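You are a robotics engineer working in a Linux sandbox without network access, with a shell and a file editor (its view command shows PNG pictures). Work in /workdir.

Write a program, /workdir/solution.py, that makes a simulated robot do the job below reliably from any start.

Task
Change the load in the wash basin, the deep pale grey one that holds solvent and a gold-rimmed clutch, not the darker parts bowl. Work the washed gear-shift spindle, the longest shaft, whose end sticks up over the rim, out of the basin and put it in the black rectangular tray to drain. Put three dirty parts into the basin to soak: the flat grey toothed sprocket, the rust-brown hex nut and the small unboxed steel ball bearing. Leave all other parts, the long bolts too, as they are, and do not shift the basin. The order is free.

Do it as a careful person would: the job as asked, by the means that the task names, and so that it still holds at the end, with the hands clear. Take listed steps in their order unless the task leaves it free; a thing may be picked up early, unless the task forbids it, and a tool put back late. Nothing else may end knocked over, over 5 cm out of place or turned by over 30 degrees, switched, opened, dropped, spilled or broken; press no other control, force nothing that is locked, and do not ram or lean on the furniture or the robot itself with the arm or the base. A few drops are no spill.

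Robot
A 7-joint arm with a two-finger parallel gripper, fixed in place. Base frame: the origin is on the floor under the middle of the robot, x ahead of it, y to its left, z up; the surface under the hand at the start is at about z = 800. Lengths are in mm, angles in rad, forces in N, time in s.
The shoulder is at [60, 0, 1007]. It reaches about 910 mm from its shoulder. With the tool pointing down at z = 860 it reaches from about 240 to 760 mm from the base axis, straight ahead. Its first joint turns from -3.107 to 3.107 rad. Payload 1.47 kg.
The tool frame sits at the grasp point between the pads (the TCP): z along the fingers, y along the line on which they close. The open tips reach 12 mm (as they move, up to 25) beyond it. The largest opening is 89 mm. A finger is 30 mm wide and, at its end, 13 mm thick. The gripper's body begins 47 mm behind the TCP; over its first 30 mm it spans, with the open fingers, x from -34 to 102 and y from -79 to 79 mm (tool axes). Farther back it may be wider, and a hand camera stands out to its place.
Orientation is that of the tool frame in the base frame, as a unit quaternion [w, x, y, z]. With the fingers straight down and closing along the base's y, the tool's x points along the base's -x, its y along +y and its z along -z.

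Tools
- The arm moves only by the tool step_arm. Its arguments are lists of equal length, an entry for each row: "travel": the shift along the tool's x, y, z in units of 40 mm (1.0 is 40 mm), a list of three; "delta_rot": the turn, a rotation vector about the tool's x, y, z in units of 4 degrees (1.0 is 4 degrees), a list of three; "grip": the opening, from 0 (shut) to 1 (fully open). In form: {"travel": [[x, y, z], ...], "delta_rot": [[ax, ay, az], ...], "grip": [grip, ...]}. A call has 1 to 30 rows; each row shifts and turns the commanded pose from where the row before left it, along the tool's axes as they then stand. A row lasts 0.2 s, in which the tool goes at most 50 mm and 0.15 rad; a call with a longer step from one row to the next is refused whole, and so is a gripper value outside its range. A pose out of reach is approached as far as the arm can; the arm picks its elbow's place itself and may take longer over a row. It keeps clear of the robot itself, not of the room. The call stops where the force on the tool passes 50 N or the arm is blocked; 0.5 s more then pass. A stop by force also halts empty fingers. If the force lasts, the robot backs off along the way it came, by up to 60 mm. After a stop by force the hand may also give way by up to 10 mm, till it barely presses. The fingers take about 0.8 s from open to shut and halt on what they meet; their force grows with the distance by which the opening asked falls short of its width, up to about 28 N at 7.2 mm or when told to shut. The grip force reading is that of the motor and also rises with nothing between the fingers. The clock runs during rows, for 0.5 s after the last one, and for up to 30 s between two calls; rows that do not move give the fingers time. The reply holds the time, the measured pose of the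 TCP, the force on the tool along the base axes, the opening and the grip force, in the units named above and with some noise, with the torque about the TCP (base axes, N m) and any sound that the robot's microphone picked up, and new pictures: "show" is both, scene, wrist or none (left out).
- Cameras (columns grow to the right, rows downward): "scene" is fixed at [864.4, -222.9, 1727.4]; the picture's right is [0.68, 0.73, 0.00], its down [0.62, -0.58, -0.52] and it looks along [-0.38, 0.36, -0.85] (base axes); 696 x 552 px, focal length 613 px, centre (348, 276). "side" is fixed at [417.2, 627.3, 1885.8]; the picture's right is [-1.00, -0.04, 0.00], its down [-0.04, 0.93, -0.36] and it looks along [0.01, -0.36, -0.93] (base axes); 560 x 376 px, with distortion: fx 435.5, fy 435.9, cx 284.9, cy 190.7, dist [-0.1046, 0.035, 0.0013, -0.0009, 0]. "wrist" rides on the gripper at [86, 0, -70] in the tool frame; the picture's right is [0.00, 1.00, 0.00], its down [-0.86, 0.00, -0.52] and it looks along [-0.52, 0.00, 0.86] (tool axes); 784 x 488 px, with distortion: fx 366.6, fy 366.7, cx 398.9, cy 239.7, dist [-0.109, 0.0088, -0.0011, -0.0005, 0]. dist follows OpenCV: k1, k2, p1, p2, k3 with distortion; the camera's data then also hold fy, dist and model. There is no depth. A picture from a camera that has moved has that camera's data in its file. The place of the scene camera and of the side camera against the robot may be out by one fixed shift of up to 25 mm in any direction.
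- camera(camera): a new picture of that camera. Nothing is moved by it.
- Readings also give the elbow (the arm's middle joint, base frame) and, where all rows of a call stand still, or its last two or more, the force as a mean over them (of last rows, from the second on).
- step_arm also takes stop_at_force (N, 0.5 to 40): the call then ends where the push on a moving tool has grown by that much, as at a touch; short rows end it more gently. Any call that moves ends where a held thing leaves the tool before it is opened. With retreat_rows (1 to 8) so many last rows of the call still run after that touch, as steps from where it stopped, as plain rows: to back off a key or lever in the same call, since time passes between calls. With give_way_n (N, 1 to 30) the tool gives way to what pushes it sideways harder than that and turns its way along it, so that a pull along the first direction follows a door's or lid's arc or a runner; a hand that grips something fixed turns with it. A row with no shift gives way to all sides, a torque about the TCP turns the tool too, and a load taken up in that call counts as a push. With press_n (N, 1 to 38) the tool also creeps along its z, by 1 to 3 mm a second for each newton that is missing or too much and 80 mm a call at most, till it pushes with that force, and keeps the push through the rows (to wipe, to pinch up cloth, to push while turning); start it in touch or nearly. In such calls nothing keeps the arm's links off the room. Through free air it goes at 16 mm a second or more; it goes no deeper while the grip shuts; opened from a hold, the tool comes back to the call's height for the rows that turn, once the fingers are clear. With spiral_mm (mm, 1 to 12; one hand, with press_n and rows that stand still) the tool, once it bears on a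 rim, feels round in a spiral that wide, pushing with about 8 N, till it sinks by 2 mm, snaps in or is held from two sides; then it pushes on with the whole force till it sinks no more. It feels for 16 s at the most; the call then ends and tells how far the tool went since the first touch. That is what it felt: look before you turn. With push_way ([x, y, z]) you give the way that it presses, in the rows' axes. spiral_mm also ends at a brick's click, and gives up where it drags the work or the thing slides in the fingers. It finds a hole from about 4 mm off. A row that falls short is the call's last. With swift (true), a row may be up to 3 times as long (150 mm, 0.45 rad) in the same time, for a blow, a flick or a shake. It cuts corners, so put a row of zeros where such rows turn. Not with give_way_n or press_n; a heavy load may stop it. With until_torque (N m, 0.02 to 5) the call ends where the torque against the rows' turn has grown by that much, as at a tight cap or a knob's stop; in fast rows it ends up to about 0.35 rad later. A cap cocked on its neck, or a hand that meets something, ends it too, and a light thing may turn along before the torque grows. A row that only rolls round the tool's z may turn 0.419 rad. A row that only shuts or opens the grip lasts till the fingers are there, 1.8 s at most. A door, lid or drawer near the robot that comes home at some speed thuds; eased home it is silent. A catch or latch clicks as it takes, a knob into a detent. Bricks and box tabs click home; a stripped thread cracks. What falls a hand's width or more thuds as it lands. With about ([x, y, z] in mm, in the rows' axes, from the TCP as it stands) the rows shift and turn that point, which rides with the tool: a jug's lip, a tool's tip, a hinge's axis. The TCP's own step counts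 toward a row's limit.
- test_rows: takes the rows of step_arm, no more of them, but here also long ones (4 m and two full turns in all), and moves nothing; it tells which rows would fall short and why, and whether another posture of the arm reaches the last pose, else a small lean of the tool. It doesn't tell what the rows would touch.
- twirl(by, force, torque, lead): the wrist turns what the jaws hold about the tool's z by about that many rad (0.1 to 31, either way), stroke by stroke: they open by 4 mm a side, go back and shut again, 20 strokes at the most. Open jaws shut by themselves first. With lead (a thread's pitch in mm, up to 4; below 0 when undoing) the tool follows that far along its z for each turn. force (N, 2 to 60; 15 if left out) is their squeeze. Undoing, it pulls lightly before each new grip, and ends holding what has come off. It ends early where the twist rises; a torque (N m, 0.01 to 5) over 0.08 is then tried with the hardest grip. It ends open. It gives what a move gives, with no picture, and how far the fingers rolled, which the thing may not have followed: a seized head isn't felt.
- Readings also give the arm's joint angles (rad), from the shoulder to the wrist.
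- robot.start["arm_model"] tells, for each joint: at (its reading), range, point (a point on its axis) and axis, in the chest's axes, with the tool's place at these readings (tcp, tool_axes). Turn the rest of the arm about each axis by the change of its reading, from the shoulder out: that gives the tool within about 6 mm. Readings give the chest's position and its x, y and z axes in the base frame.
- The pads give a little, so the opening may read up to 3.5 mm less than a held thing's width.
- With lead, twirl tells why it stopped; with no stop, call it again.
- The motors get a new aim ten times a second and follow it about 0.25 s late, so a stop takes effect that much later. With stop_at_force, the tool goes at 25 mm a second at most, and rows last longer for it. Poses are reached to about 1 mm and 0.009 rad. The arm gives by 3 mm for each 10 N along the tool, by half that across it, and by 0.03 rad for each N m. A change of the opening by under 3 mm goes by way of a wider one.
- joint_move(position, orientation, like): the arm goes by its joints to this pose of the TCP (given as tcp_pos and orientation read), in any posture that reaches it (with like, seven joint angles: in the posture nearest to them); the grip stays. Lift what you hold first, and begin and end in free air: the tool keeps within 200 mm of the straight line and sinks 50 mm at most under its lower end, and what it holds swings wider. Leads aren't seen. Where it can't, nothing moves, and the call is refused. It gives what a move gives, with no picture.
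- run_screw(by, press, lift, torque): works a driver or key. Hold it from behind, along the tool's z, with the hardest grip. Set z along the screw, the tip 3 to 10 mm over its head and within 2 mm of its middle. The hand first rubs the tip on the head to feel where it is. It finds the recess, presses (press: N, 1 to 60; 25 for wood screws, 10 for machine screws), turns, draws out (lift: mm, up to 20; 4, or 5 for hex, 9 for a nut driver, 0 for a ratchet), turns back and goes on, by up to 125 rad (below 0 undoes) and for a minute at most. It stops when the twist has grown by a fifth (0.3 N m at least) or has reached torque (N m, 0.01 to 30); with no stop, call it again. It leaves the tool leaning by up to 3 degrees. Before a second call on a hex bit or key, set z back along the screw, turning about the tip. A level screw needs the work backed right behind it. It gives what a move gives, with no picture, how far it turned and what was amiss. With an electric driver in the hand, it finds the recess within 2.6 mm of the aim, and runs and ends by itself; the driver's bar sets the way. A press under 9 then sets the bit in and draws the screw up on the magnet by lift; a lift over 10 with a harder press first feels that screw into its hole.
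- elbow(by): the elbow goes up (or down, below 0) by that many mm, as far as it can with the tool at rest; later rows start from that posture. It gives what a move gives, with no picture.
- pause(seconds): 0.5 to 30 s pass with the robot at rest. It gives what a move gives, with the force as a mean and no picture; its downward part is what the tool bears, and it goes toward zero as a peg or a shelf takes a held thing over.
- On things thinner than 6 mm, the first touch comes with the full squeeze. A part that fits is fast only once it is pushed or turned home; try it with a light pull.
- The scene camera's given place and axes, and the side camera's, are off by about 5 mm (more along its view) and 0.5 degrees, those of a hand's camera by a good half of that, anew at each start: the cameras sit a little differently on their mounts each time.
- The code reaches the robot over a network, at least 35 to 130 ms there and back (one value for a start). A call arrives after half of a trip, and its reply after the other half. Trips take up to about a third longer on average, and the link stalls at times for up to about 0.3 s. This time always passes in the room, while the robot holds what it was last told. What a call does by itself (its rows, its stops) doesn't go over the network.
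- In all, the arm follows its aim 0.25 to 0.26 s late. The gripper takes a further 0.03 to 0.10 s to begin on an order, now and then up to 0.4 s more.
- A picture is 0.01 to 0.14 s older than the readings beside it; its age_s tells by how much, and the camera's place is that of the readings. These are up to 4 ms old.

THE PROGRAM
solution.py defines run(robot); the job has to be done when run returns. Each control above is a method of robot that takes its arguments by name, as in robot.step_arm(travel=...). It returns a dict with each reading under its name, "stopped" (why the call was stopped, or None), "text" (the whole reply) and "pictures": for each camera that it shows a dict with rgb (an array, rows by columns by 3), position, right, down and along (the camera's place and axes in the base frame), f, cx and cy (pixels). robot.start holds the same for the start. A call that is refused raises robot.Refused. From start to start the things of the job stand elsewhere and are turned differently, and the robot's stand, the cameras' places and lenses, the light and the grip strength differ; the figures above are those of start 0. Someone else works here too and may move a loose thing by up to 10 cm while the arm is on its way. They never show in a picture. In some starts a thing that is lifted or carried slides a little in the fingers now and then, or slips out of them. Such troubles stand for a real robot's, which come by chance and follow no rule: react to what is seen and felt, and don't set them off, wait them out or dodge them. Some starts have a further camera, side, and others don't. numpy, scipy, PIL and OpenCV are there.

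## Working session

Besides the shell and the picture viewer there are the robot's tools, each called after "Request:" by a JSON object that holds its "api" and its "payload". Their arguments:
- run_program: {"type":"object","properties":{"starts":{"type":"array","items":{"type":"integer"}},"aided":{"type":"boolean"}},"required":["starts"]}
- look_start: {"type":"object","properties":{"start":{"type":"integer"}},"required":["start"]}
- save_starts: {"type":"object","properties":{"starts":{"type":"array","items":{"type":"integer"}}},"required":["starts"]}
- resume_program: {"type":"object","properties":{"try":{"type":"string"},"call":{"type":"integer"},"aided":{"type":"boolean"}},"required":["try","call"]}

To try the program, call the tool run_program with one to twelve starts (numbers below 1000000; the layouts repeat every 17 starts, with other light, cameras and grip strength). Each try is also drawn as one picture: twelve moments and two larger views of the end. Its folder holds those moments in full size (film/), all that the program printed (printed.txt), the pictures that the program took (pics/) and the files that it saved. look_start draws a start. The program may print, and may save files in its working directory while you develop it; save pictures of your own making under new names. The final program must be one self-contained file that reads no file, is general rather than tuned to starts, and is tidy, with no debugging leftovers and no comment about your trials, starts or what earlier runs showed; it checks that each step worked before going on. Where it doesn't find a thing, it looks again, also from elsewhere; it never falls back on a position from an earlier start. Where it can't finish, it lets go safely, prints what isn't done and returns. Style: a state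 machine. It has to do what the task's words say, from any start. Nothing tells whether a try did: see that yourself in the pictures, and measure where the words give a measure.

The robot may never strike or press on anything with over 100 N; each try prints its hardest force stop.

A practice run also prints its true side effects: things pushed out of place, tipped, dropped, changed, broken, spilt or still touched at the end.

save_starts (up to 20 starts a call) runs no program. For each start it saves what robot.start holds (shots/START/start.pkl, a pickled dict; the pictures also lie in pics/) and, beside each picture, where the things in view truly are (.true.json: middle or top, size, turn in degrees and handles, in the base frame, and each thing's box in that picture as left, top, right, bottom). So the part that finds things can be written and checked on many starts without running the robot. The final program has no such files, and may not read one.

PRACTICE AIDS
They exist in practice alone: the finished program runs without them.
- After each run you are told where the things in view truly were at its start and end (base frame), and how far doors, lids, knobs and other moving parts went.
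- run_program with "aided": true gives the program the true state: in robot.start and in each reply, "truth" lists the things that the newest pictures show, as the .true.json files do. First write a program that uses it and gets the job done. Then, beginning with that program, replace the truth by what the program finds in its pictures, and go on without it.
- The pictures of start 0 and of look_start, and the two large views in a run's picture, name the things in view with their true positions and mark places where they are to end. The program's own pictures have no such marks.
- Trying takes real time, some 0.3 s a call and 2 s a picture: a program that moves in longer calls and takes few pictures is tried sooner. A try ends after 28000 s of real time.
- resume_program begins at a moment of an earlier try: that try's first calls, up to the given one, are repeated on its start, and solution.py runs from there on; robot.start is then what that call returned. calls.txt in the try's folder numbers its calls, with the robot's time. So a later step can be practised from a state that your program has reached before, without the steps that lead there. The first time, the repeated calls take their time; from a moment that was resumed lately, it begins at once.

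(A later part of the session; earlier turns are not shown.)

```bash
cd /workdir/dev; cat src/e_plan.py
```

```text
# ---------------------------------------------------------------- planning

CARRY_LEVEL = BENCH + Basin.HEIGHT + 20
RELEASE_PLAY = 6.0
DRAG = 35.0


def grid(*choices):
    """All combinations of some choices, as one array for each."""
    return (values.ravel() for values in np.meshgrid(*choices))


def bearing_of(vector):
    return np.degrees(np.arctan2(vector[..., 1], vector[..., 0]))


class Clutter:
    """The distance to low things that lie on a chart's surface."""
    HEIGHT = 14.0

    def __init__(self, chart, taken):
        self.chart, self.distance = chart, np.full(taken.shape, 50.0)
        if taken.any():
            self.distance = (ndimage.distance_transform_edt(~taken) - ndimage.distance_transform_edt(taken)) * chart.step

    def beside(self, points):
        return self.chart.at(self.distance, points, outside=50.0)

    def gap(self, points):
        height = points[..., 2] - self.chart.at(self.chart.places[..., 2], points, outside=BENCH)
        return np.maximum(self.beside(points), height - self.HEIGHT)


@dataclass
class Grasp:
    """A pose of the hand round a part, and the least room on the way to it."""
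    place: np.ndarray
    axes: np.ndarray
    room: float
    opening: float
    narrowest: float
    width: float
    may_stop_short: float
    feel_beyond: float


class Bench:
    """What is known of the work place, and the poses of the hand that suit it."""

    def __init__(self, shoulder):
        self.shoulder = shoulder
        self.basin = self.clutch = self.tray = None

    def outward(self, place):
        return bearing_of(place - self.shoulder)

    def twist(self, place, axes):
        """How far the camera's side of the hand is turned away from outward."""
        return (bearing_of(axes[..., 0]) - self.outward(place) + 180) % 360 - 180

    def strain(self, place, axes):
        """0 where the arm takes a pose with ease; it grows with each mm or degree beyond that."""
        along = axes[..., 2]
        wrist = place - 247 * along - self.shoulder
        height = dot(wrist, along)
        aside = np.linalg.norm(wrist - height[..., None] * along, axis=-1) - 76
        from_column = np.linalg.norm((wrist + self.shoulder)[..., :2], axis=-1)
        nearest = np.clip(280 - wrist[..., 2] / 4, 228, 262)
        return (short_of(7, 649 - np.hypot(height, aside)) + short_of(nearest, from_column)
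                + short_of(np.abs(self.twist(place, axes)), 125)
                + short_of(BENCH + 205, wrist[..., 2] + self.shoulder[2]))

    def basin_gap(self, points):
        return np.minimum(self.basin.gap(points), self.clutch.gap(points))

    def gap(self, points):
        """The distance to the basin, the clutch and the tray's walls."""
        return np.minimum(self.basin_gap(points), self.tray.wall_gap(points))

    def support(self, points):
        """The height of the surface under points: the tray's floor or the bench."""
        return np.where(self.tray.section(points)[0] < 8, self.tray.on_floor(points)[..., 2], BENCH)

    def chart(self, centre, half):
        """A chart that lies just over the surface."""
        chart = Chart(centre, half, 1.0)
        chart.places[..., 2] = self.support(chart.places) + 4
        return chart

    def vantage(self, target, ahead, left, above):
        """The hand's pose that shows a target to its camera from an offset, or from as near it as the arm likes."""
        compass = self.outward(target)
        shift, tip = grid(np.arange(-200.0, 101, 10), np.arange(-14.0, 15, 2))
        eyes = target + (ahead + shift)[:, None] * heading(compass) + left * heading(compass + 90) + above * UP
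        axes = tool_axes(compass, 23 - np.degrees(np.arctan2(ahead + shift, above)) + tip)
        places = eyes - axes @ CAMERA_MOUNT
        places[:, 2] = np.maximum(places[:, 2], CARRY_LEVEL + 30)
        best = np.argmin(self.strain(places, axes) + 0.1 * np.abs(shift) + 0.1 * np.abs(tip))
        return places[best], axes[best]

    def crossing(self, start, goal, body):
        """Poses that swing a body (points in the tool frame) from over start to over goal, above all things."""
        ends = []
        for place, axes in (start, goal):
            outward, tilt = self.outward(place), Rotation.align_vectors([axes[:, 2]], [-UP])[0]
            twist = self.twist(place, tilt.inv().as_matrix() @ axes)
            ends.append([outward, np.linalg.norm((place - self.shoulder)[:2]), place[2], outward + twist,
                         *tilt.as_rotvec(degrees=True)])
        poses = []
        for outward, radius, height, compass, *tilt in np.linspace(*ends, 5):
            axes = turned(tilt) @ tool_axes(compass, 0)
            height = max(height, CARRY_LEVEL - (body @ axes[2]).min())
            shifts = np.arange(-80.0, 41, 4)
            places = self.shoulder * [1, 1, 0] + (radius + shifts)[:, None] * heading(outward) + height * UP
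            poses.append((places[np.argmin(self.strain(places, axes[None]) + 0.3 * np.abs(shifts))], axes))
        return poses

    def way_up(self, place, axes, opening, load, girth):
        """Poses that take the hand and its load (points in the tool frame) up and clear of the basin."""
        hand, path, least = hand_shape(opening), [], np.inf
        for rise in (4, 6, 9, 12, 16, 20, 20, 25, 25, 25, 25):
            before = placed(load, place, axes)[:, 2]
            if path and before.min() - girth > CARRY_LEVEL:
                break

            def poses(rows):
                return place + rows[:, :3], turned(rows[:, 3:] / 3) @ axes

            def gaps(rows):
                return self.gap(placed(load, *poses(rows))) - girth, self.gap(placed(hand, *poses(rows))).min(1)

            def cost(rows):
                heights = placed(load, *poses(rows))[..., 2]
                of_load, of_hand = gaps(rows)
                return (0.03 * (short_of(10, of_load) ** 2).sum(1) + 0.1 * short_of(10, of_load.min(1)) ** 2
                        + 0.15 * short_of(9, of_hand) ** 2 + 2 * self.strain(*poses(rows))
                        + 3 * short_of(before.min() + rise, heights.min(1))
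                        + 3 * short_of(rise / 3, (heights - before).min(1))
                        + 0.5 * (rows ** 2).sum(1) / rise)

            row, _ = minimise(cost, [0, 0, rise, 0, 0, 0], [rise / 2] * 6, 10, 70)
            least = min(least, *(gap.min() for gap in gaps(row[None])))
            place, axes = (x[0] for x in poses(row[None]))
            path.append((place, axes))
        return path, least

    def spindle_grasp(self, spindle, opening, low_things):
        """The hand's pose round the collar or the bare shaft, and the least room on the way in."""
        hand, shaft = hand_shape(opening), spindle.axes[:, 0]
        arm = spindle.bones()[Spindle.BONES[:, 2] > 12]
        down = unit(np.cross(shaft, np.cross(shaft, UP)))
        forward = shaft * np.sign(shaft @ heading(self.outward(spindle.origin)) + 0.3)

        def poses(rows):
            along, depth, pitch, roll = rows.T
            straight_in = turned(roll[:, None] * shaft) @ down
            y = np.cross(straight_in, forward)
            z = unit(straight_in + np.tan(np.radians(pitch))[:, None] * forward)
            return spindle.origin + along[:, None] * shaft - depth[:, None] * z, np.stack([np.cross(y, z), y, z], -1)

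        def room(rows):
            place, axes = poses(rows)
            points = placed(hand, place, axes)
            gaps = [self.gap(points - back * axes[:, None, :, 2]).min(1) for back in (0, 20, 50)]
            fingers = points[:, hand[:, 2] > -45]
            gaps.append(np.min([np.linalg.norm(fingers - bone, axis=-1) for bone in arm], 0).min(1))
            gaps.append((points[..., 2] - self.support(points)).min(1) + 7)
            if low_things:
                gaps.append(low_things.gap(points).min(1) + 5)
            return np.min(gaps, 0)

        def cost(rows):
            along, depth, pitch, roll = rows.T
            place, axes = poses(rows)
            off_seat = np.minimum(short_of(113, along) + short_of(along, 128), short_of(np.abs(along - Spindle.COLLAR), 3))
            return (short_of(8, room(rows)) + self.strain(place, axes) + self.strain(place - 70 * axes[..., 2], axes)
                    + 0.15 * off_seat + 0.01 * np.abs(along - 113) + 0.25 * short_of(depth, 13) + short_of(12, depth)
                    + 0.03 * np.abs(pitch) + 0.01 * np.abs(roll))

        row, _ = explore(cost, [110, 12, -30, -45], [182, 20, 40, 45], 1250, 2)
        return *(x[0] for x in poses(row[None])), room(row[None])[0]

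    def tray_berth(self, held, opening, low_things):
        """The hand's pose that sets the held spindle (given in the tool frame) down on bare tray floor."""
        hand, tray = hand_shape(opening), self.tray
        at_rest = np.vstack([segment((0, 0, 0), (Spindle.LENGTH, 0, 0), 8),
                             [(s, side, 0) for s in (148, 160, 170) for side in (-10, 14, 26, 38)]])

        def layout(rows):
            x, y, yaw, swing = rows.T
            level = tray.axes @ turned(yaw[:, None] * UP)
            height = (Spindle.ARM - 3) * np.cos(np.radians(swing))
            slope = np.degrees(np.arcsin((height - 9) / Spindle.COLLAR))
            axes = level @ Rotation.from_euler("YX", np.stack([-slope, 180 + swing], -1), degrees=True).as_matrix()
            end = tray.origin + np.stack([x, y, 0 * x], -1) @ tray.axes.T - Spindle.LENGTH / 2 * level[..., 0]
            sided = level * np.stack([1 + 0 * x, np.sign(swing), 1 + 0 * x], -1)[:, None]
            tool = axes @ held.axes.T
            return placed(at_rest, end, sided), end + 11 * tray.axes[:, 2] - tool @ held.origin, tool

        def floor_cost(rows):
            prints = layout(rows)[0]
            room = np.minimum(low_things.beside(prints), -tray.section(prints)[0]) - Spindle.RADIUS
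            return 2 * short_of(4, room.min(1)) + 0.3 * short_of(16, room.min(1)) + short_of(16, room).mean(1)

        def cost(rows):
            _, place, axes = layout(rows)
            points = placed(hand, place, axes)
            room = np.min([tray.wall_gap(points), tray.section(points)[1] + 3, low_things.gap(points) + 3], 0).min(1)
            swing = np.abs(rows[:, 3])
            return (floor_cost(rows) + 2 * short_of(8, room) + self.strain(place, axes)
                    + 0.15 * short_of(55, swing) + short_of(25, swing) + short_of(swing, 75))

        tried = np.random.default_rng(0).uniform([-85, -70, 0, -1], [85, 70, 360, 1], (12000, 4))
        tried[:, 3] = 45 * np.sign(tried[:, 3])
        tried = tried[np.argsort(floor_cost(tried))[:250]]
        row, _ = min((minimise(cost, guess, [6, 6, 3, 6], 10, 70) for guess in tried[np.argsort(cost(tried))[:6]]),
                     key=lambda fit: fit[1])
        return tuple(x[0] for x in layout(row[None])[1:])

    def square_to(self, place, twist, lean):
        """Tool axes that are twisted and lean from square to the surface at a place; and its normal."""
        normal = self.tray.axes[:, 2] if self.support(place) > BENCH else UP
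        return Rotation.align_vectors([normal], [UP])[0].as_matrix() @ tool_axes(self.outward(place) + twist, lean), normal

    def roomiest(self, cost, hand, place, axes):
        """Among poses with their costs, the best once the room on the way in counts: its cost, index and room."""
        best = (np.inf, 0, 0.0)
        for rows in np.array_split(np.argsort(cost), len(cost) // 100 + 1):
            if cost[rows[0]] > best[0]:
                break
            points = placed(hand, place[rows], axes[rows])
            room = np.min([self.gap(points - back * axes[rows, None, :, 2]).min(1) for back in (0, 15, 40, 70)], 0)
            total = cost[rows] + 40 * (room < 1) + 2 * short_of(3, room) + 0.4 * short_of(8, room)
            best = min(best, *zip(total, rows, room))
        return best

    def part_grasp(self, part, centre, axis, low_things, failed):
        """The grasp across the part's rim, or else across its faces; None if there is no room for either."""
        grasp = self.rim_grasp(part, centre, axis, low_things, failed)
        if grasp.room < 2 and axis[2] < 0.7:
            grasp = max(grasp, self.face_grasp(part, centre, axis), key=lambda plan: plan.room)
        return grasp if grasp.room > 0.5 else None

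    def rim_grasp(self, part, centre, axis, low_things, failed):
        """The fingers on both ends of a level diameter, in other directions than those that have failed."""
        top = centre[2] + part.thickness / 2
        foot = centre * [1, 1, 0] + max(self.support(centre), top - part.thickness - 8) * UP
        leans = np.outer([3, 6, 10, 15, 20, 25, 30], [1, -1]).ravel()
        lean, twist, aside = grid([0, *leans], np.arange(-120, 121, 5), [0, -4, 4, -8, 8, -11, 11])
        axes, normal = self.square_to(foot, twist, lean)
        askew = np.abs(axes[..., 1] @ axis)
        lean, twist, aside, axes, askew = (values[askew < 0.2] for values in (lean, twist, aside, axes, askew))
        plans = []
        for play in (11, 7):
            opening = part.width + play
            place = foot - axes[..., 2] * tip_reach(opening) + axes[..., 0] * aside[:, None]
            lift = -((placed(finger_shape(opening), place, axes) - foot) @ normal).min(1)
            place += lift[:, None] * normal
            swept = np.array([(x, side * y, tip_reach(opening)) for x in range(-15, 16, 5) for side in (1, -1)
                              for y in np.linspace(part.width / 2 + 2, opening / 2 + 12, 4)])
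            beside = low_things.beside(placed(swept, place, axes))
            cost = (2 * short_of(3, beside).mean(1) + 0.3 * short_of(8, beside).mean(1)
                    + 0.5 * short_of(0, beside.min(1)) + self.strain(place, axes)
                    + 8 * lift / part.thickness + 5 * short_of(3, part.thickness - lift) + 0.01 * aside ** 2
                    + 8 * np.abs(axes[..., 1] @ (normal - UP)) + 30 * short_of(askew, 0.12)
                    + 0.004 * np.abs(twist) + 0.15 * (11 - play))
            for direction in failed:
                cost += 4 * (axes[..., 1] @ direction) ** 8
            total, best, room = self.roomiest(cost, hand_shape(opening), place, axes)
            plans.append((total, Grasp(place[best], axes[best], room, opening, part.narrowest, part.width,
                                       top - foot[2] - 3, 6.0)))
        return min(plans, key=lambda plan: plan[0])[1]

    def face_grasp(self, part, centre, axis):
        """The fingers on both faces of a part that stands on edge, reaching as deep over it as there is room."""
        opening = part.thickness + 16
        side, lean, upright, depth = grid([1, -1], np.arange(-30, 31, 10), [0, 0.3, 0.6], np.arange(8, 21, 2))
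        y = side[:, None] * unit(axis - (upright * axis[2])[:, None] * UP)
        z = np.einsum("nij,nj->ni", turned(lean[:, None] * y), unit(np.cross(y, np.cross(y, UP))))
        axes = np.stack([np.cross(y, z), y, z], -1)
        place = centre + (depth - part.width / 2)[:, None] * unit(z - (z @ axis)[:, None] * axis) - tip_reach(opening) * z
        cost = self.strain(place, axes) + 0.3 * (20 - depth) + 0.03 * np.abs(lean) + 4 * upright
        _, best, room = self.roomiest(cost, hand_shape(opening), place, axes)
        return Grasp(place[best], axes[best], room, opening, part.thickness - 3.5, part.thickness + 2, depth[best] - 6, 0.0)

    def part_drag(self, part, centre, axis, low_things):
        """The pose that sets the shut finger tips on a hemmed-in part, the shift that draws it clear, and the room."""
        ways, top = heading(np.arange(0, 360, 15)), centre + part.summit(axis)
        track = centre + ways[:, None] * np.linspace(5, DRAG + part.width / 2, 8)[:, None]
        way = ways[np.argmax(np.minimum(self.gap(track), low_things.beside(track) + 8).clip(max=45).mean(1))]
        lean, twist, off_middle = grid([0, -10, 10, -20, 20], np.arange(-120, 121, 10), part.width * np.arange(4) / 8)
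        axes, normal = self.square_to(top, twist, lean)
        way = way - (way @ normal) * normal
        place = top + off_middle[:, None] * way - tip_reach(0) * axes[..., 2]
        cost = self.strain(place, axes) + 0.2 * off_middle + 0.3 * np.abs(lean) + 0.004 * np.abs(twist)
        _, best, room = self.roomiest(cost, hand_shape(0), place, axes)
        return place[best], axes[best], DRAG * way, room

    def way_off(self, body, place, axes):
        """Poses that lift hand and part to carrying height: slanting inward where the bench ends, else
        straight up, or back along the fingers from under a rim."""
        points = placed(body, place, axes)
        rise = CARRY_LEVEL - points[:, 2].min()
        ways = [(15 * way, rise * way) for way in (UP, axes[:, 2] / axes[2, 2])]
        if np.linalg.norm(place[:2]) < 320:
            ways.insert(0, (15 * UP, rise * UP + (rise - 15) * heading(bearing_of(self.basin.origin - place))))
        low, high = max(ways, key=lambda way: min(self.gap(points + segment(*way, 8)[:, None]).min(), 6))
        return [(place + shift, axes) for shift in (low / 3, low, high)]

    def landing_cost(self, part, chart, taken):
        """For each place over the basin's floor, how badly a part that is let go there would fall and lie."""
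        radius = part.width / 2
        under_clutch = np.min([self.clutch.gap(chart.places + rise * UP) for rise in range(0, 70, 10)], 0) < 1
        from_wall = Basin.FLOOR_RADIUS - self.basin.radius_of(chart.places)
        loose = taken * ((from_wall > 4) & ~ndimage.binary_dilation(under_clutch, iterations=6))
        beneath = polar_kernel(chart, radius)[0] < radius
        thin = ndimage.binary_dilation((loose > 0.1) & (loose < 0.5), iterations=3)
        frail = Clutter(chart, patches(thin, 1300 / chart.step ** 2))
        lying = 30 * filtered(loose, beneath / beneath.sum()) + 0.6 * short_of(23, frail.distance).clip(max=14)
        for least, weight in ((0.5, 0.6), (0.1, 0.8)):
            room = Clutter(chart, patches(loose > least, 40)).distance - radius
            lying += weight * (np.minimum(short_of(2, room), 6) + 0.25 * short_of(14, room))
        slide = short_of(radius, from_wall)
        inward = unit((self.basin.origin - chart.places) * [1, 1, 0])
        on_clutch = short_of(radius + 1, Clutter(chart, under_clutch).distance)
        return (chart.at(lying, chart.places + slide[..., None] * inward) + 0.2 * slide
                + 5 * short_of(0.4 * radius, from_wall) + 0.6 * on_clutch + 0.03 * on_clutch ** 2)

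    def relief(self, chart):
        """How low a point may come over each place of a chart and still keep clear of basin and clutch."""
        levels = np.arange(0, 125, 1.5)
        gaps = np.array([self.basin_gap(chart.places + level * UP) for level in levels])
        return [BENCH + 1 + ((gaps < margin) * levels[:, None, None]).max(0) for margin in (0.5, 3, 5)]

    def soaking_path(self, part, load, opening, chart, taken):
        """The poses that lower a held part (load, in the tool frame) as near as can be to bare basin floor."""
        middle = load.mean(0)
        body = np.vstack([hand_shape(opening), load])
        body = body[body[:, 2] > -100]
        landing = self.landing_cost(part, chart, taken)
        around = Chart(self.basin.origin, 135, 1.5)
        reliefs = self.relief(around)
        upright = tool_axes(self.outward(self.basin.origin), 0)

        def poses(rows, relief):
            axes = turned(rows[:, 2:] * [1, 1, 0]) @ turned(rows[:, 4:] * UP) @ upright
            place = self.basin.origin + np.insert(rows[:, :2], 2, 0, axis=1) - axes @ middle
            points = placed(body, place, axes)
            rise = (np.maximum(around.at(relief, points), BENCH + lowest) - points[..., 2]).max(1)
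            return place + rise[:, None] * UP, axes

        def cost_over(relief):
            def cost(rows):
                place, axes = poses(rows, relief)
                spot = place + axes @ middle
                return (chart.at(landing, spot[None], 500.0)[0] + 0.16 * (spot[:, 2] - BENCH) + self.strain(place, axes)
                        + 0.002 * dot(rows[:, 2:4], rows[:, 2:4]) + 0.003 * np.abs(rows[:, 4]))
            return cost

        for lowest in (12, 45, 70, 110):
            fits = []
            for (spot, _), first in itertools.product(chart.peaks(-landing, 25, 4), (0, 2)):
                guess, span = np.r_[(spot - self.basin.origin)[:2], 0, -20, 0], np.array([12, 12, 35, 30, 100])
                row, misfit = explore(cost_over(reliefs[first]), guess - span, guess + span, 4000, 2)
                for relief in reliefs[first + 1:]:
                    row, misfit = minimise(cost_over(relief), row, [3, 3, 3, 3, 5], 10)
                fits.append((misfit, row))
            _, row = min(fits, key=lambda fit: fit[0])
            release = tuple(x[0] for x in poses(row[None], reliefs[-1]))
            path, room = self.way_up(*release, opening, load, 0)
            if room > 2:
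                break
        return path[::-1] + [release]
```

```bash
cd /workdir/dev; cat src/g_job.py; cat t59.py two.sh
```

```text
# ---------------------------------------------------------------- the job

SPINDLE = "spindle"
ATTEMPTS = 9
NOTHING = np.zeros((0, 3))
BASIN_EYES = np.array([(-45, 85, 300), (-60, -10, 310), (-10, -90, 300)])
TRAY_EYES = np.array([(-60, 70, 360), (60, 0, 360), (-60, -70, 360)])
PART_EYES = np.array([(70, 50, 230), (70, -50, 230)])
FALLEN_PART_EYES = np.array([(-10, -140, 220), (-70, 0, 230), (-10, 140, 220), (150, 0, 220)])


class State(Enum):
    SURVEY = auto()
    FIND_TRAY = auto()
    FIND_BASIN = auto()
    CHOOSE = auto()
    FIND_SPINDLE = auto()
    GRASP_SPINDLE = auto()
    LIFT_SPINDLE = auto()
    LAY_SPINDLE = auto()
    CHECK_SPINDLE = auto()
    SEARCH_SPINDLE = auto()
    FIND_PART = auto()
    FIND_FALLEN_PART = auto()
    GRASP_PART = auto()
    DRAG_PART = auto()
    CARRY_PART = auto()
    RELEASE_PART = auto()
    CHECK_PART = auto()
    SEARCH_PART = auto()
    RECOVER = auto()
    GIVE_UP = auto()
    FINISH = auto()
    END = auto()


class Job:
    """The state machine. Each state is the method of its name, which returns the next state."""

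    def __init__(self, robot):
        self.arm = Arm(robot)
        self.bench = Bench(np.add(robot.start["chest position"], robot.start["arm_model"]["point"][1]))
        self.waiting, self.done, self.soaking = [SPINDLE, *PARTS], [], {}
        self.visits, self.surveys = Counter(), 0
        self.overviews, self.before_grasp, self.leads, self.spots = [], [], [], []
        self.basins = self.trays = self.basin_views = self.tray_views = self.part_views = None
        self.near = self.spindle = self.centre = self.axis = self.things = None
        self.failed_grips, self.confirmed = [], False
        self.grasp = self.load = self.way_in = self.way_on = self.berth = None

    def run(self):
        state = State.SURVEY
        while state is not State.END:
            self.visits[state] += 1
            if self.visits[state] > ATTEMPTS:
                state = State.GIVE_UP
            try:
                state = getattr(self, state.name.lower())()
            except Slipped:
                state = self.after_slip()
            except (Hindered, self.arm.robot.Refused):
                state = State.END if state is State.FINISH else State.RECOVER
        for item in (SPINDLE, *PARTS):
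            if item not in self.done:
                print("Not done: the spindle is not in the tray." if item is SPINDLE
                      else f"Not done: the {item.name} is not in the basin.")

    @property
    def item(self):
        return self.waiting[0]

    def next_item(self, done):
        item = self.waiting.pop(0)
        if done:
            self.done.append(item)
        self.visits.clear()
        self.failed_grips, self.before_grasp, self.leads, self.spots, self.near = [], [], [], [], None

    # ------------------------------------------------------------ shared moves

    def go(self, pose, load=NOTHING, pace=35.0, guard=None):
        """Up, across and down to a pose; with a guard (N), a touch on the way down is a hindrance."""
        arm = self.arm
        up, *across = self.bench.crossing(arm.aim, pose, np.vstack([hand_shape(arm.opening), load]))
        if abs(arm.joints[2]) > 0.6:
            arm.follow([up], pace)
            self.settle_upright(up)
        arm.follow([up, *across] + ([] if guard else [pose]), pace)
        if guard and arm.follow([pose], 5, guard):
            raise Hindered

    def settle_upright(self, pose):
        self.arm.settle(pose, [self.bench.outward(pose[0]), 0, 0, -self.bench.twist(*pose)])

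    def go_to_look(self, pose):
        self.arm.asked_opening = FULL_OPENING
        self.go(pose)
        self.settle_upright(pose)

    def look_from(self, pose):
        self.go_to_look(pose)
        return self.arm.look()

    def look_round(self, target, eyes, state, side=0.0):
        """Poses round a target, turned to a side, each with its view; they move on with each visit to a state."""
        side += (0, 25, -25)[(self.visits[state] - 1) % 3]
        poses = [self.bench.vantage(target, *eye) for eye in eyes @ turned(side * UP).T]
        return [(pose, self.look_from(pose)) for pose in poses]

    def look_again(self, seen):
        return [(pose, self.look_from(pose)) for pose, _ in seen]

    def changes_near(self, place, seen):
        """Those of some earlier views that are nearest to a place, taken anew and showing only what has changed."""
        nearest = sorted(seen, key=lambda pair: np.linalg.norm((pair[1].eye - place)[:2]))
        return [self.look_from(pose).where_changed(earlier) for pose, earlier in nearest[:5]]

    def measure_tray(self):
        """Takes the tray's views anew and fits it to them, since it rocks with its load; tells whether it is still there."""
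        self.tray_views = self.look_again(self.tray_views)
        tray, score = self.bench.tray.refit(views_of(self.tray_views))
        if score > 0.3:
            self.bench.tray = tray
        return score > 0.3

    def hover(self, pose, opening):
        """Brings the fingers in line with a grasp, and gives the view from there."""
        place, axes = pose
        self.way_in = [(place - 70 * axes[:, 2], axes), pose]
        self.arm.asked_opening = opening
        self.go(self.way_in[0], guard=5)
        self.arm.settle(self.way_in[0])
        return self.arm.look()

    def back_off(self, opening):
        """Lets go, and draws the fingers back and up."""
        self.arm.open(opening)
        self.arm.shift(20 * UP - 40 * self.arm.aim[1][:, 2], 10)

    def put_back(self):
        """Sets what is held down where it was picked up."""
        arm = self.arm
        if np.linalg.norm((arm.aim[0] - self.way_in[-1][0])[:2]) > 60:
            self.go(self.way_in[0], self.load, 20)
        arm.follow([pose for pose in self.way_in[:-1] if pose[0][2] < arm.aim[0][2]] + self.way_in[-1:], 4, guard=4)
        self.back_off(min(arm.opening + 12, FULL_OPENING))

    # ------------------------------------------------------------ getting to know the bench

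    def survey(self):
        """Looks over the whole bench, from other places each time."""
        bench, turn = self.bench, (0, 14, -14)[self.surveys % 3]
        self.surveys += 1
        poses = [bench.vantage(bench.shoulder * [1, 1, 0] + radius * heading(compass + turn) + BENCH * UP, ahead, 0, above)
                 for radius, ahead, above, compasses in ((380, 20, 430, (-40, 0, 40)), (750, -65, 480, (28, 0, -28)))
                 for compass in compasses]
        if not self.overviews:
            self.arm.roll_back()
        shots = []
        for pose in poses:
            self.go_to_look(pose)
            shots.append(self.arm.shot())
        self.arm.camera_offset = camera_offset(shots)
        views = [wrist_view(*shot, FULL_OPENING, self.arm.camera_offset) for shot in shots]
        self.overviews = list(zip(poses, views))
        self.basins, self.trays = basin_candidates(views)[:3], tray_candidates(views)
        return State.FIND_TRAY

    def find_tray(self):
        for guess in self.trays:
            self.tray_views = self.look_round(guess.origin, TRAY_EYES, State.FIND_TRAY)
            tray, score = guess.refit(views_of(self.tray_views), 4)
            if score > 0.3:
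                self.bench.tray = tray
                return State.FIND_BASIN
        return State.SURVEY

    def find_basin(self):
        for guess in self.basins:
            self.basin_views = self.look_round(guess.origin, BASIN_EYES, State.FIND_BASIN)
            basin, score = guess.refit(views_of(self.basin_views))
            clutch = find_clutch(views_of(self.basin_views), basin) if score > 0.2 else None
            if clutch:
                self.bench.basin, self.bench.clutch, self.basins = basin, clutch, [basin]
                return State.CHOOSE
        return State.SURVEY

    def choose(self):
        """Takes up the first thing that is still to do."""
        if not self.waiting:
            return State.FINISH
        if self.bench.clutch is None:
            return State.SURVEY
        if self.item is SPINDLE:
            self.leads.append(self.bench.basin.origin)
            return State.FIND_SPINDLE
        self.leads = part_leads(self.item, views_of(self.overviews + self.tray_views), self.bench.basin)
        return State.FIND_PART

    # ------------------------------------------------------------ the spindle

    def find_spindle(self):
        """Looks closely at each place where the spindle may lie; away from its first place it must show clearly."""
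        bench = self.bench
        while self.leads:
            lead = self.leads.pop(0) * [1, 1, 0] + BENCH * UP
            if self.spindle is None and self.visits[State.FIND_SPINDLE] == 1:
                views = views_of(self.basin_views)
            else:
                views = views_of(self.look_round(lead, BASIN_EYES, State.FIND_SPINDLE))
                if bench.basin.encloses(lead):
                    bench.clutch = find_clutch(views, bench.basin) or bench.clutch
            spindle = find_spindle([view.without(*bench.tray.walls()) for view in views], lead, 130,
                                   0.25 if self.near is None else 0.31)
            if spindle is None:
                continue
            if bench.tray.holds(spindle.bones()):
                self.next_item(done=True)
                return State.FIND_BASIN
            chart = bench.chart(spindle.point(Spindle.COLLAR), 120)
            self.things = Clutter(chart, clutter(chart, views) & (spindle.gap(chart.places) > 8))
            self.spindle, self.leads = spindle, [spindle.point(Spindle.LENGTH / 2)]
            return State.GRASP_SPINDLE
        return State.SEARCH_SPINDLE

    def grasp_spindle(self):
        arm, bench, spindle = self.arm, self.bench, self.spindle
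        place, axes, room = bench.spindle_grasp(spindle, 30, self.things)
        if room < 1:
            return State.FIND_SPINDLE
        held = Spindle((spindle.origin - place) @ axes, axes.T @ spindle.axes)
        self.load = held.bones()
        self.way_on, _ = bench.way_up(place, axes, 17, self.load, Spindle.RADIUS + 1)
        chart = bench.chart(bench.tray.origin, 200)
        self.berth = bench.tray_berth(held, 34, Clutter(chart, clutter(chart, views_of(self.tray_views))))
        if not spindle.shown_by(self.hover((place, axes), 30)):
            return State.FIND_SPINDLE
        if arm.follow(self.way_in[1:], 4, guard=4):
            arm.shift(-1.5 * axes[:, 2], 2)
        if np.linalg.norm(arm.pose[0] - place) < 6 and arm.grip(9, 21):
            self.way_in = self.way_on[::-1] + [arm.aim]
            return State.LIFT_SPINDLE
        arm.open(30)
        arm.follow(self.way_in[:1], 10)
        return State.FIND_SPINDLE

    def lift_spindle(self):
        """Works the spindle out between the clutch and the wall, giving way to what it meets."""
        arm, way = self.arm, self.way_on
        for _ in range(4):
            if not arm.follow(way, 4, guard=6):
                return State.LAY_SPINDLE
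            height = arm.aim[0][2]
            aside = 3 * unit(np.multiply(arm.reading["wrist_force"], [1, 1, 0]))
            arm.shift(aside - 2 * UP, 2)
            way = [(place + aside, axes) for place, axes in way if place[2] > height] or way[-1:]
        self.put_back()
        return State.FIND_SPINDLE

    def lay_spindle(self):
        arm, (place, axes) = self.arm, self.berth
        sagging = self.load @ turned([0, -25 * np.sign(self.load[0, 0]), 0]).T
        arm.follow(self.bench.crossing(arm.aim, self.berth, np.vstack([self.load, sagging])), 20)
        arm.settle(arm.aim)
        if not self.bench.tray.shown_by(arm.look()):
            self.put_back()
            return State.SURVEY
        if not arm.follow([(place + 12 * UP, axes)], 5, guard=6):
            arm.follow([(place - 25 * UP, axes)], 2.5, guard=2)
        self.near, self.leads = place, [place]
        self.back_off(34)
        return State.CHECK_SPINDLE

    def check_spindle(self):
        tray = self.bench.tray
        changes = [self.look_from(pose).where_changed(earlier) for pose, earlier in self.tray_views]
        spindle = find_spindle(changes, tray.origin, 220, 0.25)
        if spindle is None:
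            return State.FIND_SPINDLE
        if not tray.holds(spindle.bones()):
            self.leads = [spindle.point(Spindle.LENGTH / 2)]
            return State.FIND_SPINDLE
        self.next_item(done=True)
        return State.FIND_BASIN

    def search_spindle(self):
        """Looks for the spindle in the basin, and wherever the bench has changed."""
        basin = self.bench.basin
        near = basin.origin if self.near is None else self.near
        self.leads = [basin.origin, *spindle_leads(self.changes_near(near, self.overviews), basin, near)]
        return State.FIND_SPINDLE

    # ------------------------------------------------------------ the dirty parts

    def look_at_part(self, lead, eyes, state):
        """Views round a place, from the side away from the basin if that is near; and the surface there."""
        bench = self.bench
        foot = lead * [1, 1, 0] + bench.support(lead) * UP
        side = bearing_of(foot - bench.basin.origin) - bench.outward(foot) if bench.basin.radius_of(foot) < 190 else 0.0
        self.part_views = self.look_round(foot + self.item.thickness * UP, eyes, state, side)
        return views_of(self.part_views), foot

    def note_part(self, centre, axis):
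        """Notes how the part lies and what lies round it, and tells how to get hold of it."""
        if self.near is None or np.linalg.norm(centre - self.near) > 15:
            self.failed_grips = []
        self.centre, self.axis, self.near, self.leads = centre, axis, centre, [centre]
        chart = self.bench.chart(centre, 75)
        beside = np.linalg.norm((chart.places - centre)[..., :2], axis=-1) > self.item.width / 2 + 5
        self.things = Clutter(chart, clutter(chart, views_of(self.part_views)) & beside)
        return State.GRASP_PART if len(self.failed_grips) < 3 else State.DRAG_PART

    def find_part(self):
        """Looks closely at each place where the part may lie flat."""
        part, bench = self.item, self.bench
        while self.leads:
            lead = self.leads.pop(0)
            if (self.near is None or bench.support(lead) > BENCH) and not self.measure_tray():
                return State.SURVEY
            views, foot = self.look_at_part(lead, PART_EYES, State.FIND_PART)
            score, top = locate_part(part, views, foot + part.thickness * UP, 35 if self.near is None else 110)
            centre = top - part.thickness / 2 * UP
            moved = np.inf if self.near is None else np.linalg.norm(centre - self.near)
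            if score > (part.plausible if moved < 250 else part.convincing) and not bench.basin.encloses(centre):
                self.confirmed = moved < 3
                state = self.note_part(centre, UP)
                return state if np.linalg.norm((centre - foot)[:2]) < 35 else State.FIND_PART
        return State.FIND_FALLEN_PART if self.spots and part.rim else State.SEARCH_PART

    def find_fallen_part(self):
        """Looks from four sides at each spot where the part may stand on edge or lean on something."""
        while self.spots:
            views, foot = self.look_at_part(self.spots.pop(0), FALLEN_PART_EYES, State.FIND_FALLEN_PART)
            score, centre, axis = fallen_part(self.item, views, foot, 22)
            if score > 0.21 and not self.bench.basin.encloses(centre):
                self.spots, self.confirmed = [centre], True
                return self.note_part(centre, axis)
        return State.SEARCH_PART

    def grasp_part(self):
        arm, bench, part, centre = self.arm, self.bench, self.item, self.centre
        grasp = self.grasp = bench.part_grasp(part, centre, self.axis, self.things, self.failed_grips)
        if grasp is None:
            return State.DRAG_PART
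        place, axes, top = grasp.place, grasp.axes, centre + part.summit(self.axis)
        self.before_grasp = self.part_views + self.tray_views + self.basin_views
        give = (tip_reach(grasp.opening) - tip_reach(grasp.width)) * axes[:, 2]
        self.load = (centre + part.shape(self.axis) - place - give) @ axes
        floor = Chart(bench.basin.origin + 10 * UP, 100, 1.0)
        taken = basin_floor(floor, views_of(self.basin_views), self.soaking)
        self.way_on = bench.soaking_path(part, self.load, grasp.width + RELEASE_PLAY, floor, taken)
        score, seen = sightings(part, self.hover((place, axes), grasp.opening), top, 25, 0.5)[0]
        if not self.confirmed and (score < 0.6 * part.plausible or np.linalg.norm(seen - top) > 4):
            return State.FIND_PART
        self.failed_grips.append(axes[:, 1])
        if not arm.follow([(place - 7 * axes[:, 2], axes)], 5, guard=3):
            arm.follow([(place + grasp.feel_beyond * axes[:, 2], axes)], 1.5, guard=2.5)
        if arm.pose[0][2] - place[2] < grasp.may_stop_short:
            arm.shift(give, 5)
            if arm.grip(grasp.narrowest, grasp.width + 3):
                self.way_in[-1], self.failed_grips = arm.aim, []
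                return State.CARRY_PART
            arm.open(grasp.opening)
        arm.follow(self.way_in[:1], 15)
        return State.FIND_PART

    def drag_part(self):
        """Draws a part that the fingers cannot get round into the open, under their tips."""
        arm = self.arm
        place, axes, shift, room = self.bench.part_drag(self.item, self.centre, self.axis, self.things)
        if room < 1:
            return State.GIVE_UP
        self.hover((place, axes), 0.0)
        arm.follow([(place - 8 * axes[:, 2], axes)], 5, guard=3)
        if arm.follow([(place + 8 * axes[:, 2], axes)], 1.5, guard=2.5) and abs(arm.pose[0][2] - place[2]) < 8:
            arm.wipe(shift, 4)
        arm.shift(-60 * axes[:, 2], 15)
        self.failed_grips = []
        return State.FIND_PART

    def carry_part(self):
        arm, bench = self.arm, self.bench
        arm.follow(bench.way_off(np.vstack([hand_shape(arm.opening), self.load]), *arm.aim), 25)
        self.go(self.way_on[0], self.load, 25)
        arm.settle(self.way_on[0])
        if bench.basin.shown_by(arm.look()):
            return State.RELEASE_PART
        self.put_back()
        return State.SURVEY

    def release_part(self):
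        arm, way = self.arm, self.way_on
        if arm.follow(way[1:], 5, guard=3):
            arm.shift(3 * UP, 3)
        self.near, self.leads = arm.aim[0], []
        arm.open(self.grasp.width + RELEASE_PLAY)
        arm.follow([pose for pose in way[:0:-1] if pose[0][2] > self.near[2] + 2] + way[:1], 10)
        return State.CHECK_PART

    def check_part(self):
        """Whether something of the part's size is new on the basin's floor."""
        basin, earlier = self.bench.basin, self.basin_views
        self.basin_views = self.look_again(earlier)
        place, change = newcomer(self.item, basin, views_of(self.basin_views), views_of(earlier))
        if change > 0.12:
            if basin.encloses(place) and place[2] < BENCH + 45:
                self.soaking[self.item] = place
                self.next_item(done=True)
                return State.CHOOSE
            self.leads.insert(0, place)
        return State.FIND_PART

    def search_part(self):
        """Looks for the part where things have changed since the grasp, or since the survey; else surveys anew."""
        turn = self.visits[State.SEARCH_PART] % 3
        if self.near is None or turn == 0:
            return State.SURVEY
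        changes = self.changes_near(self.near, self.before_grasp if turn == 1 and self.before_grasp else self.overviews)
        self.leads = part_leads(self.item, changes, self.bench.basin)
        self.spots = changed_spots(self.item, changes, self.bench.basin, self.near)
        return State.FIND_PART

    # ------------------------------------------------------------ setbacks and the end

    def after_slip(self):
        self.near = self.arm.pose[0]
        if self.item is SPINDLE:
            basin = self.bench.basin
            self.leads = [basin.origin if basin.radius_of(self.near) < Basin.RIM else self.near]
            return State.FIND_SPINDLE
        self.leads, self.spots = [self.near + np.clip(self.centre - self.near, -40, 40)], []
        del self.visits[State.SEARCH_PART]
        return State.CHECK_PART if self.bench.basin.radius_of(self.near) < 200 else State.FIND_PART

    def recover(self):
        """Gets the hand free and empty after a hindered move."""
        if self.arm.holding:
            self.put_back()
        else:
            self.arm.shift(-20 * self.arm.aim[1][:, 2], 5, guard=10)
        return State.FIND_PART if self.leads and self.item is not SPINDLE else State.CHOOSE

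    def give_up(self):
        """Sets down whatever is held and goes on to the next thing."""
        if self.bench.clutch is None:
            return State.FINISH
        self.next_item(done=False)
        if self.arm.holding:
            with contextlib.suppress(Hindered, Slipped):
                self.arm.shift((BENCH - self.arm.aim[0][2]) * UP, 4, guard=3)
            self.back_off(min(self.arm.opening + 12, FULL_OPENING))
        return State.FIND_BASIN if self.waiting else State.FINISH

    def finish(self):
        self.go_to_look(self.bench.vantage(self.bench.shoulder * [1, 1, 0] + [400, 0, BENCH], 0, 0, 430))
        return State.END


def views_of(seen):
    return [view for _, view in seen]


def run(robot):
    Job(robot).run()
from hs import *
cases=pickle.load(open('spin_cases.pkl','rb'))
def prep(c):
    V=[]
    for v in c['V']: v=copy.copy(v); v.clear=v.clear.astype('f4'); V.append(v if c['kind']=='tray' else v.without(*c['b'].tray.walls()))
    return V
def errors(c,s):
    T=Spindle(*c['true']); u=T.axes[:,0]; n=unit(np.cross(UP,u)); out=[]
    for a in (0,115,169):
        e=s.point(a)-T.origin; e-=u*(e@u); out+=[e@n,e[2]]
    return np.array(out),(s.point(115)-T.point(115))@u,s.axes[:,0]@u<0,np.degrees(np.arccos(np.clip(s.axes[:,2]@T.axes[:,2],-1,1)))
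def report(c,V,s,extra=''):
    if s is None: print(c['run'],c['p'][0],'NONE',extra,flush=True); return 0
    e,al,flip,arm=errors(c,s); good=np.abs(e[2:]).max()<5 and abs(al)<7 and not flip and arm<25
    tot=spindle_scores(V,s.origin[None],s.axes[None,:,0],1.0)[0]+0.4*arm_scores(V,s.origin[None],s.axes[None],1.0)[0]; extra='tot %.2f'%tot
    if not good or np.abs(e[2:]).max()>4 or tot<0.42: print(c['kind'],c['run'],c['p'][0],e.round(1),'along %.1f'%al,'FLIP' if flip else '','arm %3.0f'%arm,'sc %.2f'%spindle_scores(V,s.origin[None],s.axes[None,:,0],1.0)[0],'' if good else 'BAD',extra,flush=True)
    return good
if __name__=='__main__':
  k=int(sys.argv[1]); n=Counter(); t=time.time()
  for c in cases[k::2]:
    V=prep(c); n[c['kind'],bool(report(c,V,find_spindle(V,c['aim'],220 if c['kind']=='tray' else 130,c['b'].support,0.0)))]+=1
  print(dict(n),(time.time()-t)/len(cases[k::2]))
#!/bin/bash
export OMP_NUM_THREADS=1 OPENBLAS_NUM_THREADS=1
python $1 0 ${@:2} > /tmp/o0.txt 2>&1 & python $1 1 ${@:2} > /tmp/o1.txt 2>&1; wait; cat /tmp/o0.txt /tmp/o1.txt
```

```bash
sleep 420; cat /tmp/o0.txt /tmp/o1.txt; cat /workdir/dev/tail.py /workdir/dev/f1.py
```

```text
slip 014_start12 13 [-5.9  1.  -4.3  1.6 -3.5  1.9] along -2.7  arm   5 sc 0.28  tot 0.44
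slip 014_start13 28 [-2.4  5.5 -2.7  3.9 -2.9  3.1] along -2.0  arm  95 sc 0.41 BAD tot 0.49
slip 022_start103 24 [-4.  -1.8 -3.4  2.7 -3.1  4.8] along -0.6  arm  11 sc 0.33  tot 0.52
slip 022_start103 46 [-2.6  0.9 -4.8  2.3 -5.9  2.9] along -0.5  arm   2 sc 0.27 BAD tot 0.36
slip 022_start103 58 [-145.4   58.1 -161.5   29.7 -169.    16.4] along -78.6  arm  31 sc 0.20 BAD tot 0.29
slip 022_start106 16 [-3.5  3.2 -4.1  1.1 -4.3  0.1] along 0.1  arm   9 sc 0.44  tot 0.54
slip 022_start107 17 [-4.4 -6.8 -2.  -4.4 -0.9 -3.2] along -49.2  arm  64 sc 0.28 BAD tot 0.36
slip 014_start12 20 [-27.2  90.4 -13.4  57.9  -7.   42.6] along -14.7 FLIP arm  56 sc 0.23 BAD tot 0.34
slip 014_start13 25 [-4.3  1.6 -2.6  0.3 -1.8 -0.3] along -1.8 FLIP arm 105 sc 0.38 BAD tot 0.45
slip 022_start103 21 [-19.6  77.5 -15.3  39.5 -13.4  21.6] along -3.2  arm 110 sc 0.26 BAD tot 0.36
slip 022_start103 42 [-6.2  8.2 -3.3  4.3 -2.   2.5] along -0.3  arm   8 sc 0.34  tot 0.54
slip 022_start103 50 [ -21.   221.8  -90.   138.5 -122.4   99.3] along 14.5  arm 152 sc 0.21 BAD tot 0.30
slip 022_start106 13 [-3.1  4.5 -4.4  2.6 -5.   1.8] along 1.4  arm  10 sc 0.34  tot 0.44
tray 022_start102 18 [ 3.2  0.8  3.8  0.2  4.  -0.1] along 0.1  arm   0 sc 0.40  tot 0.59
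tray 022_start107 30 [-1.5  8.3  0.3  6.2  1.1  5.2] along 1.6  arm  23 sc 0.40 BAD tot 0.58
tray 022_start108 18 [0.2 7.7 1.5 6.  2.  5.2] along 1.1  arm  22 sc 0.44 BAD tot 0.62


# ======================================================= DEV ONLY
import pickle, time, traceback
np.set_printoptions(precision=2, suppress=True, linewidth=220)
_NOW = ['', '']
def log(*a):
    with open('log.txt', 'a') as f: print(*a, file=f)
_truth = {}
def _wrap(name):
    f = globals()[name]
    def g(*a, **k):
        t0 = time.process_time(); r = f(*a, **k)
        extra = getattr(g, 'score', '')
        log(f'    {name}', [round(time.process_time() - t0, 1)], str(r).replace('\n', '')[:330], extra); return r
    globals()[name] = g
for _n in ('camera_offset', 'find_spindle', 'locate_part', 'part_leads', 'find_clutch', 'newcomer', 'spindle_leads', 'changed_spots', 'fallen_part'): _wrap(_n)
def _wrapm(cls, name, show):
    f = getattr(cls, name)
    def g(self, *a, **k):
        t0 = time.process_time(); r = f(self, *a, **k); log(f'    {name}', [round(time.process_time() - t0, 1)], *show(self, r)); return r
    setattr(cls, name, g)
_step = Arm.step
def _s(self, poses, **k):
    try: _step(self, poses, **k)
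    finally:
        if 'stop_at_force' in k or len(poses) < 3: log('          err', self.pose[0] - self.aim[0], turn_between(self.aim[1], self.pose[1]))
Arm.step = _s
_wrapm(Basin, 'refit', lambda s, r: (s.origin, r[0].origin, round(r[1], 2)))
_wrapm(Tray, 'refit', lambda s, r: (s.origin, r[0].origin, r[0].axes[:, 2], round(r[1], 2)))
_wrapm(Bench, 'spindle_grasp', lambda s, r: (r[0], r[1][:, 2], r[2]))
_wrapm(Bench, 'tray_berth', lambda s, r: (r[0], r[1][:, 2]))
for _c in (Basin, Tray, Spindle): _wrapm(_c, 'shown_by', lambda s, r: (type(s).__name__, r))
for _g in ('rim_grasp', 'face_grasp'): _wrapm(Bench, _g, lambda s, r: (r.opening, r.place, r.axes[:, 2], r.axes[:, 1], round(r.room, 1), round(r.may_stop_short, 1)))
_wrapm(Bench, 'part_drag', lambda s, r: (r[0], r[1][:, 2], r[2], round(r[3], 1)))
_wrapm(Bench, 'way_off', lambda s, r: (r[-1][0] - r[0][0],))
_wrapm(Bench, 'soaking_path', lambda s, r: (repr(r[-1][0] + 24 * r[-1][1][:, 2] - s.basin.origin), r[-1][1][:, 2], len(r)))
for _t in State:
    if _t is not State.END:
        def _mk(f, n):
            def g(self):
                _NOW[:] = [n, getattr(self.waiting[0], 'name', 'spindle') if self.waiting else '']
                log(n, self.arm.reading['t'], getattr(self.waiting[0], 'name', 'spindle') if self.waiting else ''); return f(self)
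            return g
        setattr(Job, _t.name.lower(), _mk(getattr(Job, _t.name.lower()), _t.name))
class _Robot:
    def __init__(s, r): s.r = r; s.start = r.start; s.Refused = r.Refused; s.last = r.start; s.n = 0; s.calls = 0
    def rep(s, w, l):
        s.last = l; s.calls += 1
        x = [q for q in l['text'].split('\n') if not q.startswith(('t:', 'tcp', 'orie', 'wrist', 'ft_', 'open', 'finger', 'joint', 'elbow', 'chest', 'stop', 'truth'))]
        log('      .', s.calls, w, l['t'], l['tcp_pos'], 'F', l['wrist_force'], 'op', l['opening'], 'j3', l['joint angles'][2], (l['stopped'] or '')[:70], *x); return l
    def step_arm(s, **k):
        cut = FAULT(s, k) if 'FAULT' in globals() else None
        if cut is not None:
            z = [[0, 0, 0]]
            n = min(cut + 3, len(k['grip'])); cut = n - 3
            s.r.step_arm(travel=k['travel'][:n], delta_rot=k['delta_rot'][:n], grip=[0] * cut + [min(1, (s.last['opening'] + 8) / 89)] * 3)
            l = dict(s.r.step_arm(travel=z, delta_rot=z, grip=[0])); l['stopped'] = 'INJECTED the held thing left the tool'; s.calls += 1
            return s.rep('fault', l)
        return s.rep(f"step{len(k['grip'])}" + (f"g{k['stop_at_force']}" if 'stop_at_force' in k else ''), s.r.step_arm(**k))
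    def joint_move(s, **k):
        try: l = s.rep('jm', s.r.joint_move(**k)); log('          err', np.subtract(l['tcp_pos'], k['position']), l['joint angles']); return l
        except s.Refused as e: log('REFUSED', e); raise
    def camera(s, **k):
        r = s.r.camera(**k); s.calls += 1
        pickle.dump((r, s.last), open(f'{s.n:03d}_wrist.pkl', 'wb')); log('      pic', s.n); s.n += 1
        for t in r.get('truth', []):
            if t['name'] in ('gear-shift spindle', 'drain tray', 'front sprocket', 'wash basin', 'rusty nut', 'worn ball bearing') and np.abs(np.subtract(_truth.get(t['name'], 0), t['centre'])).max() > 1.5:
                _truth[t['name']] = t['centre']; log('        TRUE', t['name'], t['centre'], t['yaw'], t['tilt'])
        return r
def run(robot):
    try: Job(_Robot(robot)).run()
    except Exception: log(traceback.format_exc()); print(traceback.format_exc())
import zlib
_done = set()
def FAULT(s, k):
    key = zlib.crc32(str(s.start['tcp_pos'] + s.start['joint angles'] + s.start['wrist_force']).encode())
    rnd = np.random.default_rng([key, len(_done), 1])
    state, item = _NOW
    n = len(k['grip'])
    if item in _done or k['grip'][0] > 0 or n < 5: return None
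    early = rnd.uniform() < 0.4
    if state == 'LAY_SPINDLE' and n > 11:
        _done.add(item); return int(n * rnd.uniform(0.25, 0.7))
    if state == 'CARRY_PART' and (early or n > 11):
        _done.add(item); return max(1, int(n * rnd.uniform(0.05, 0.75))) if n > 11 else n - 3
```

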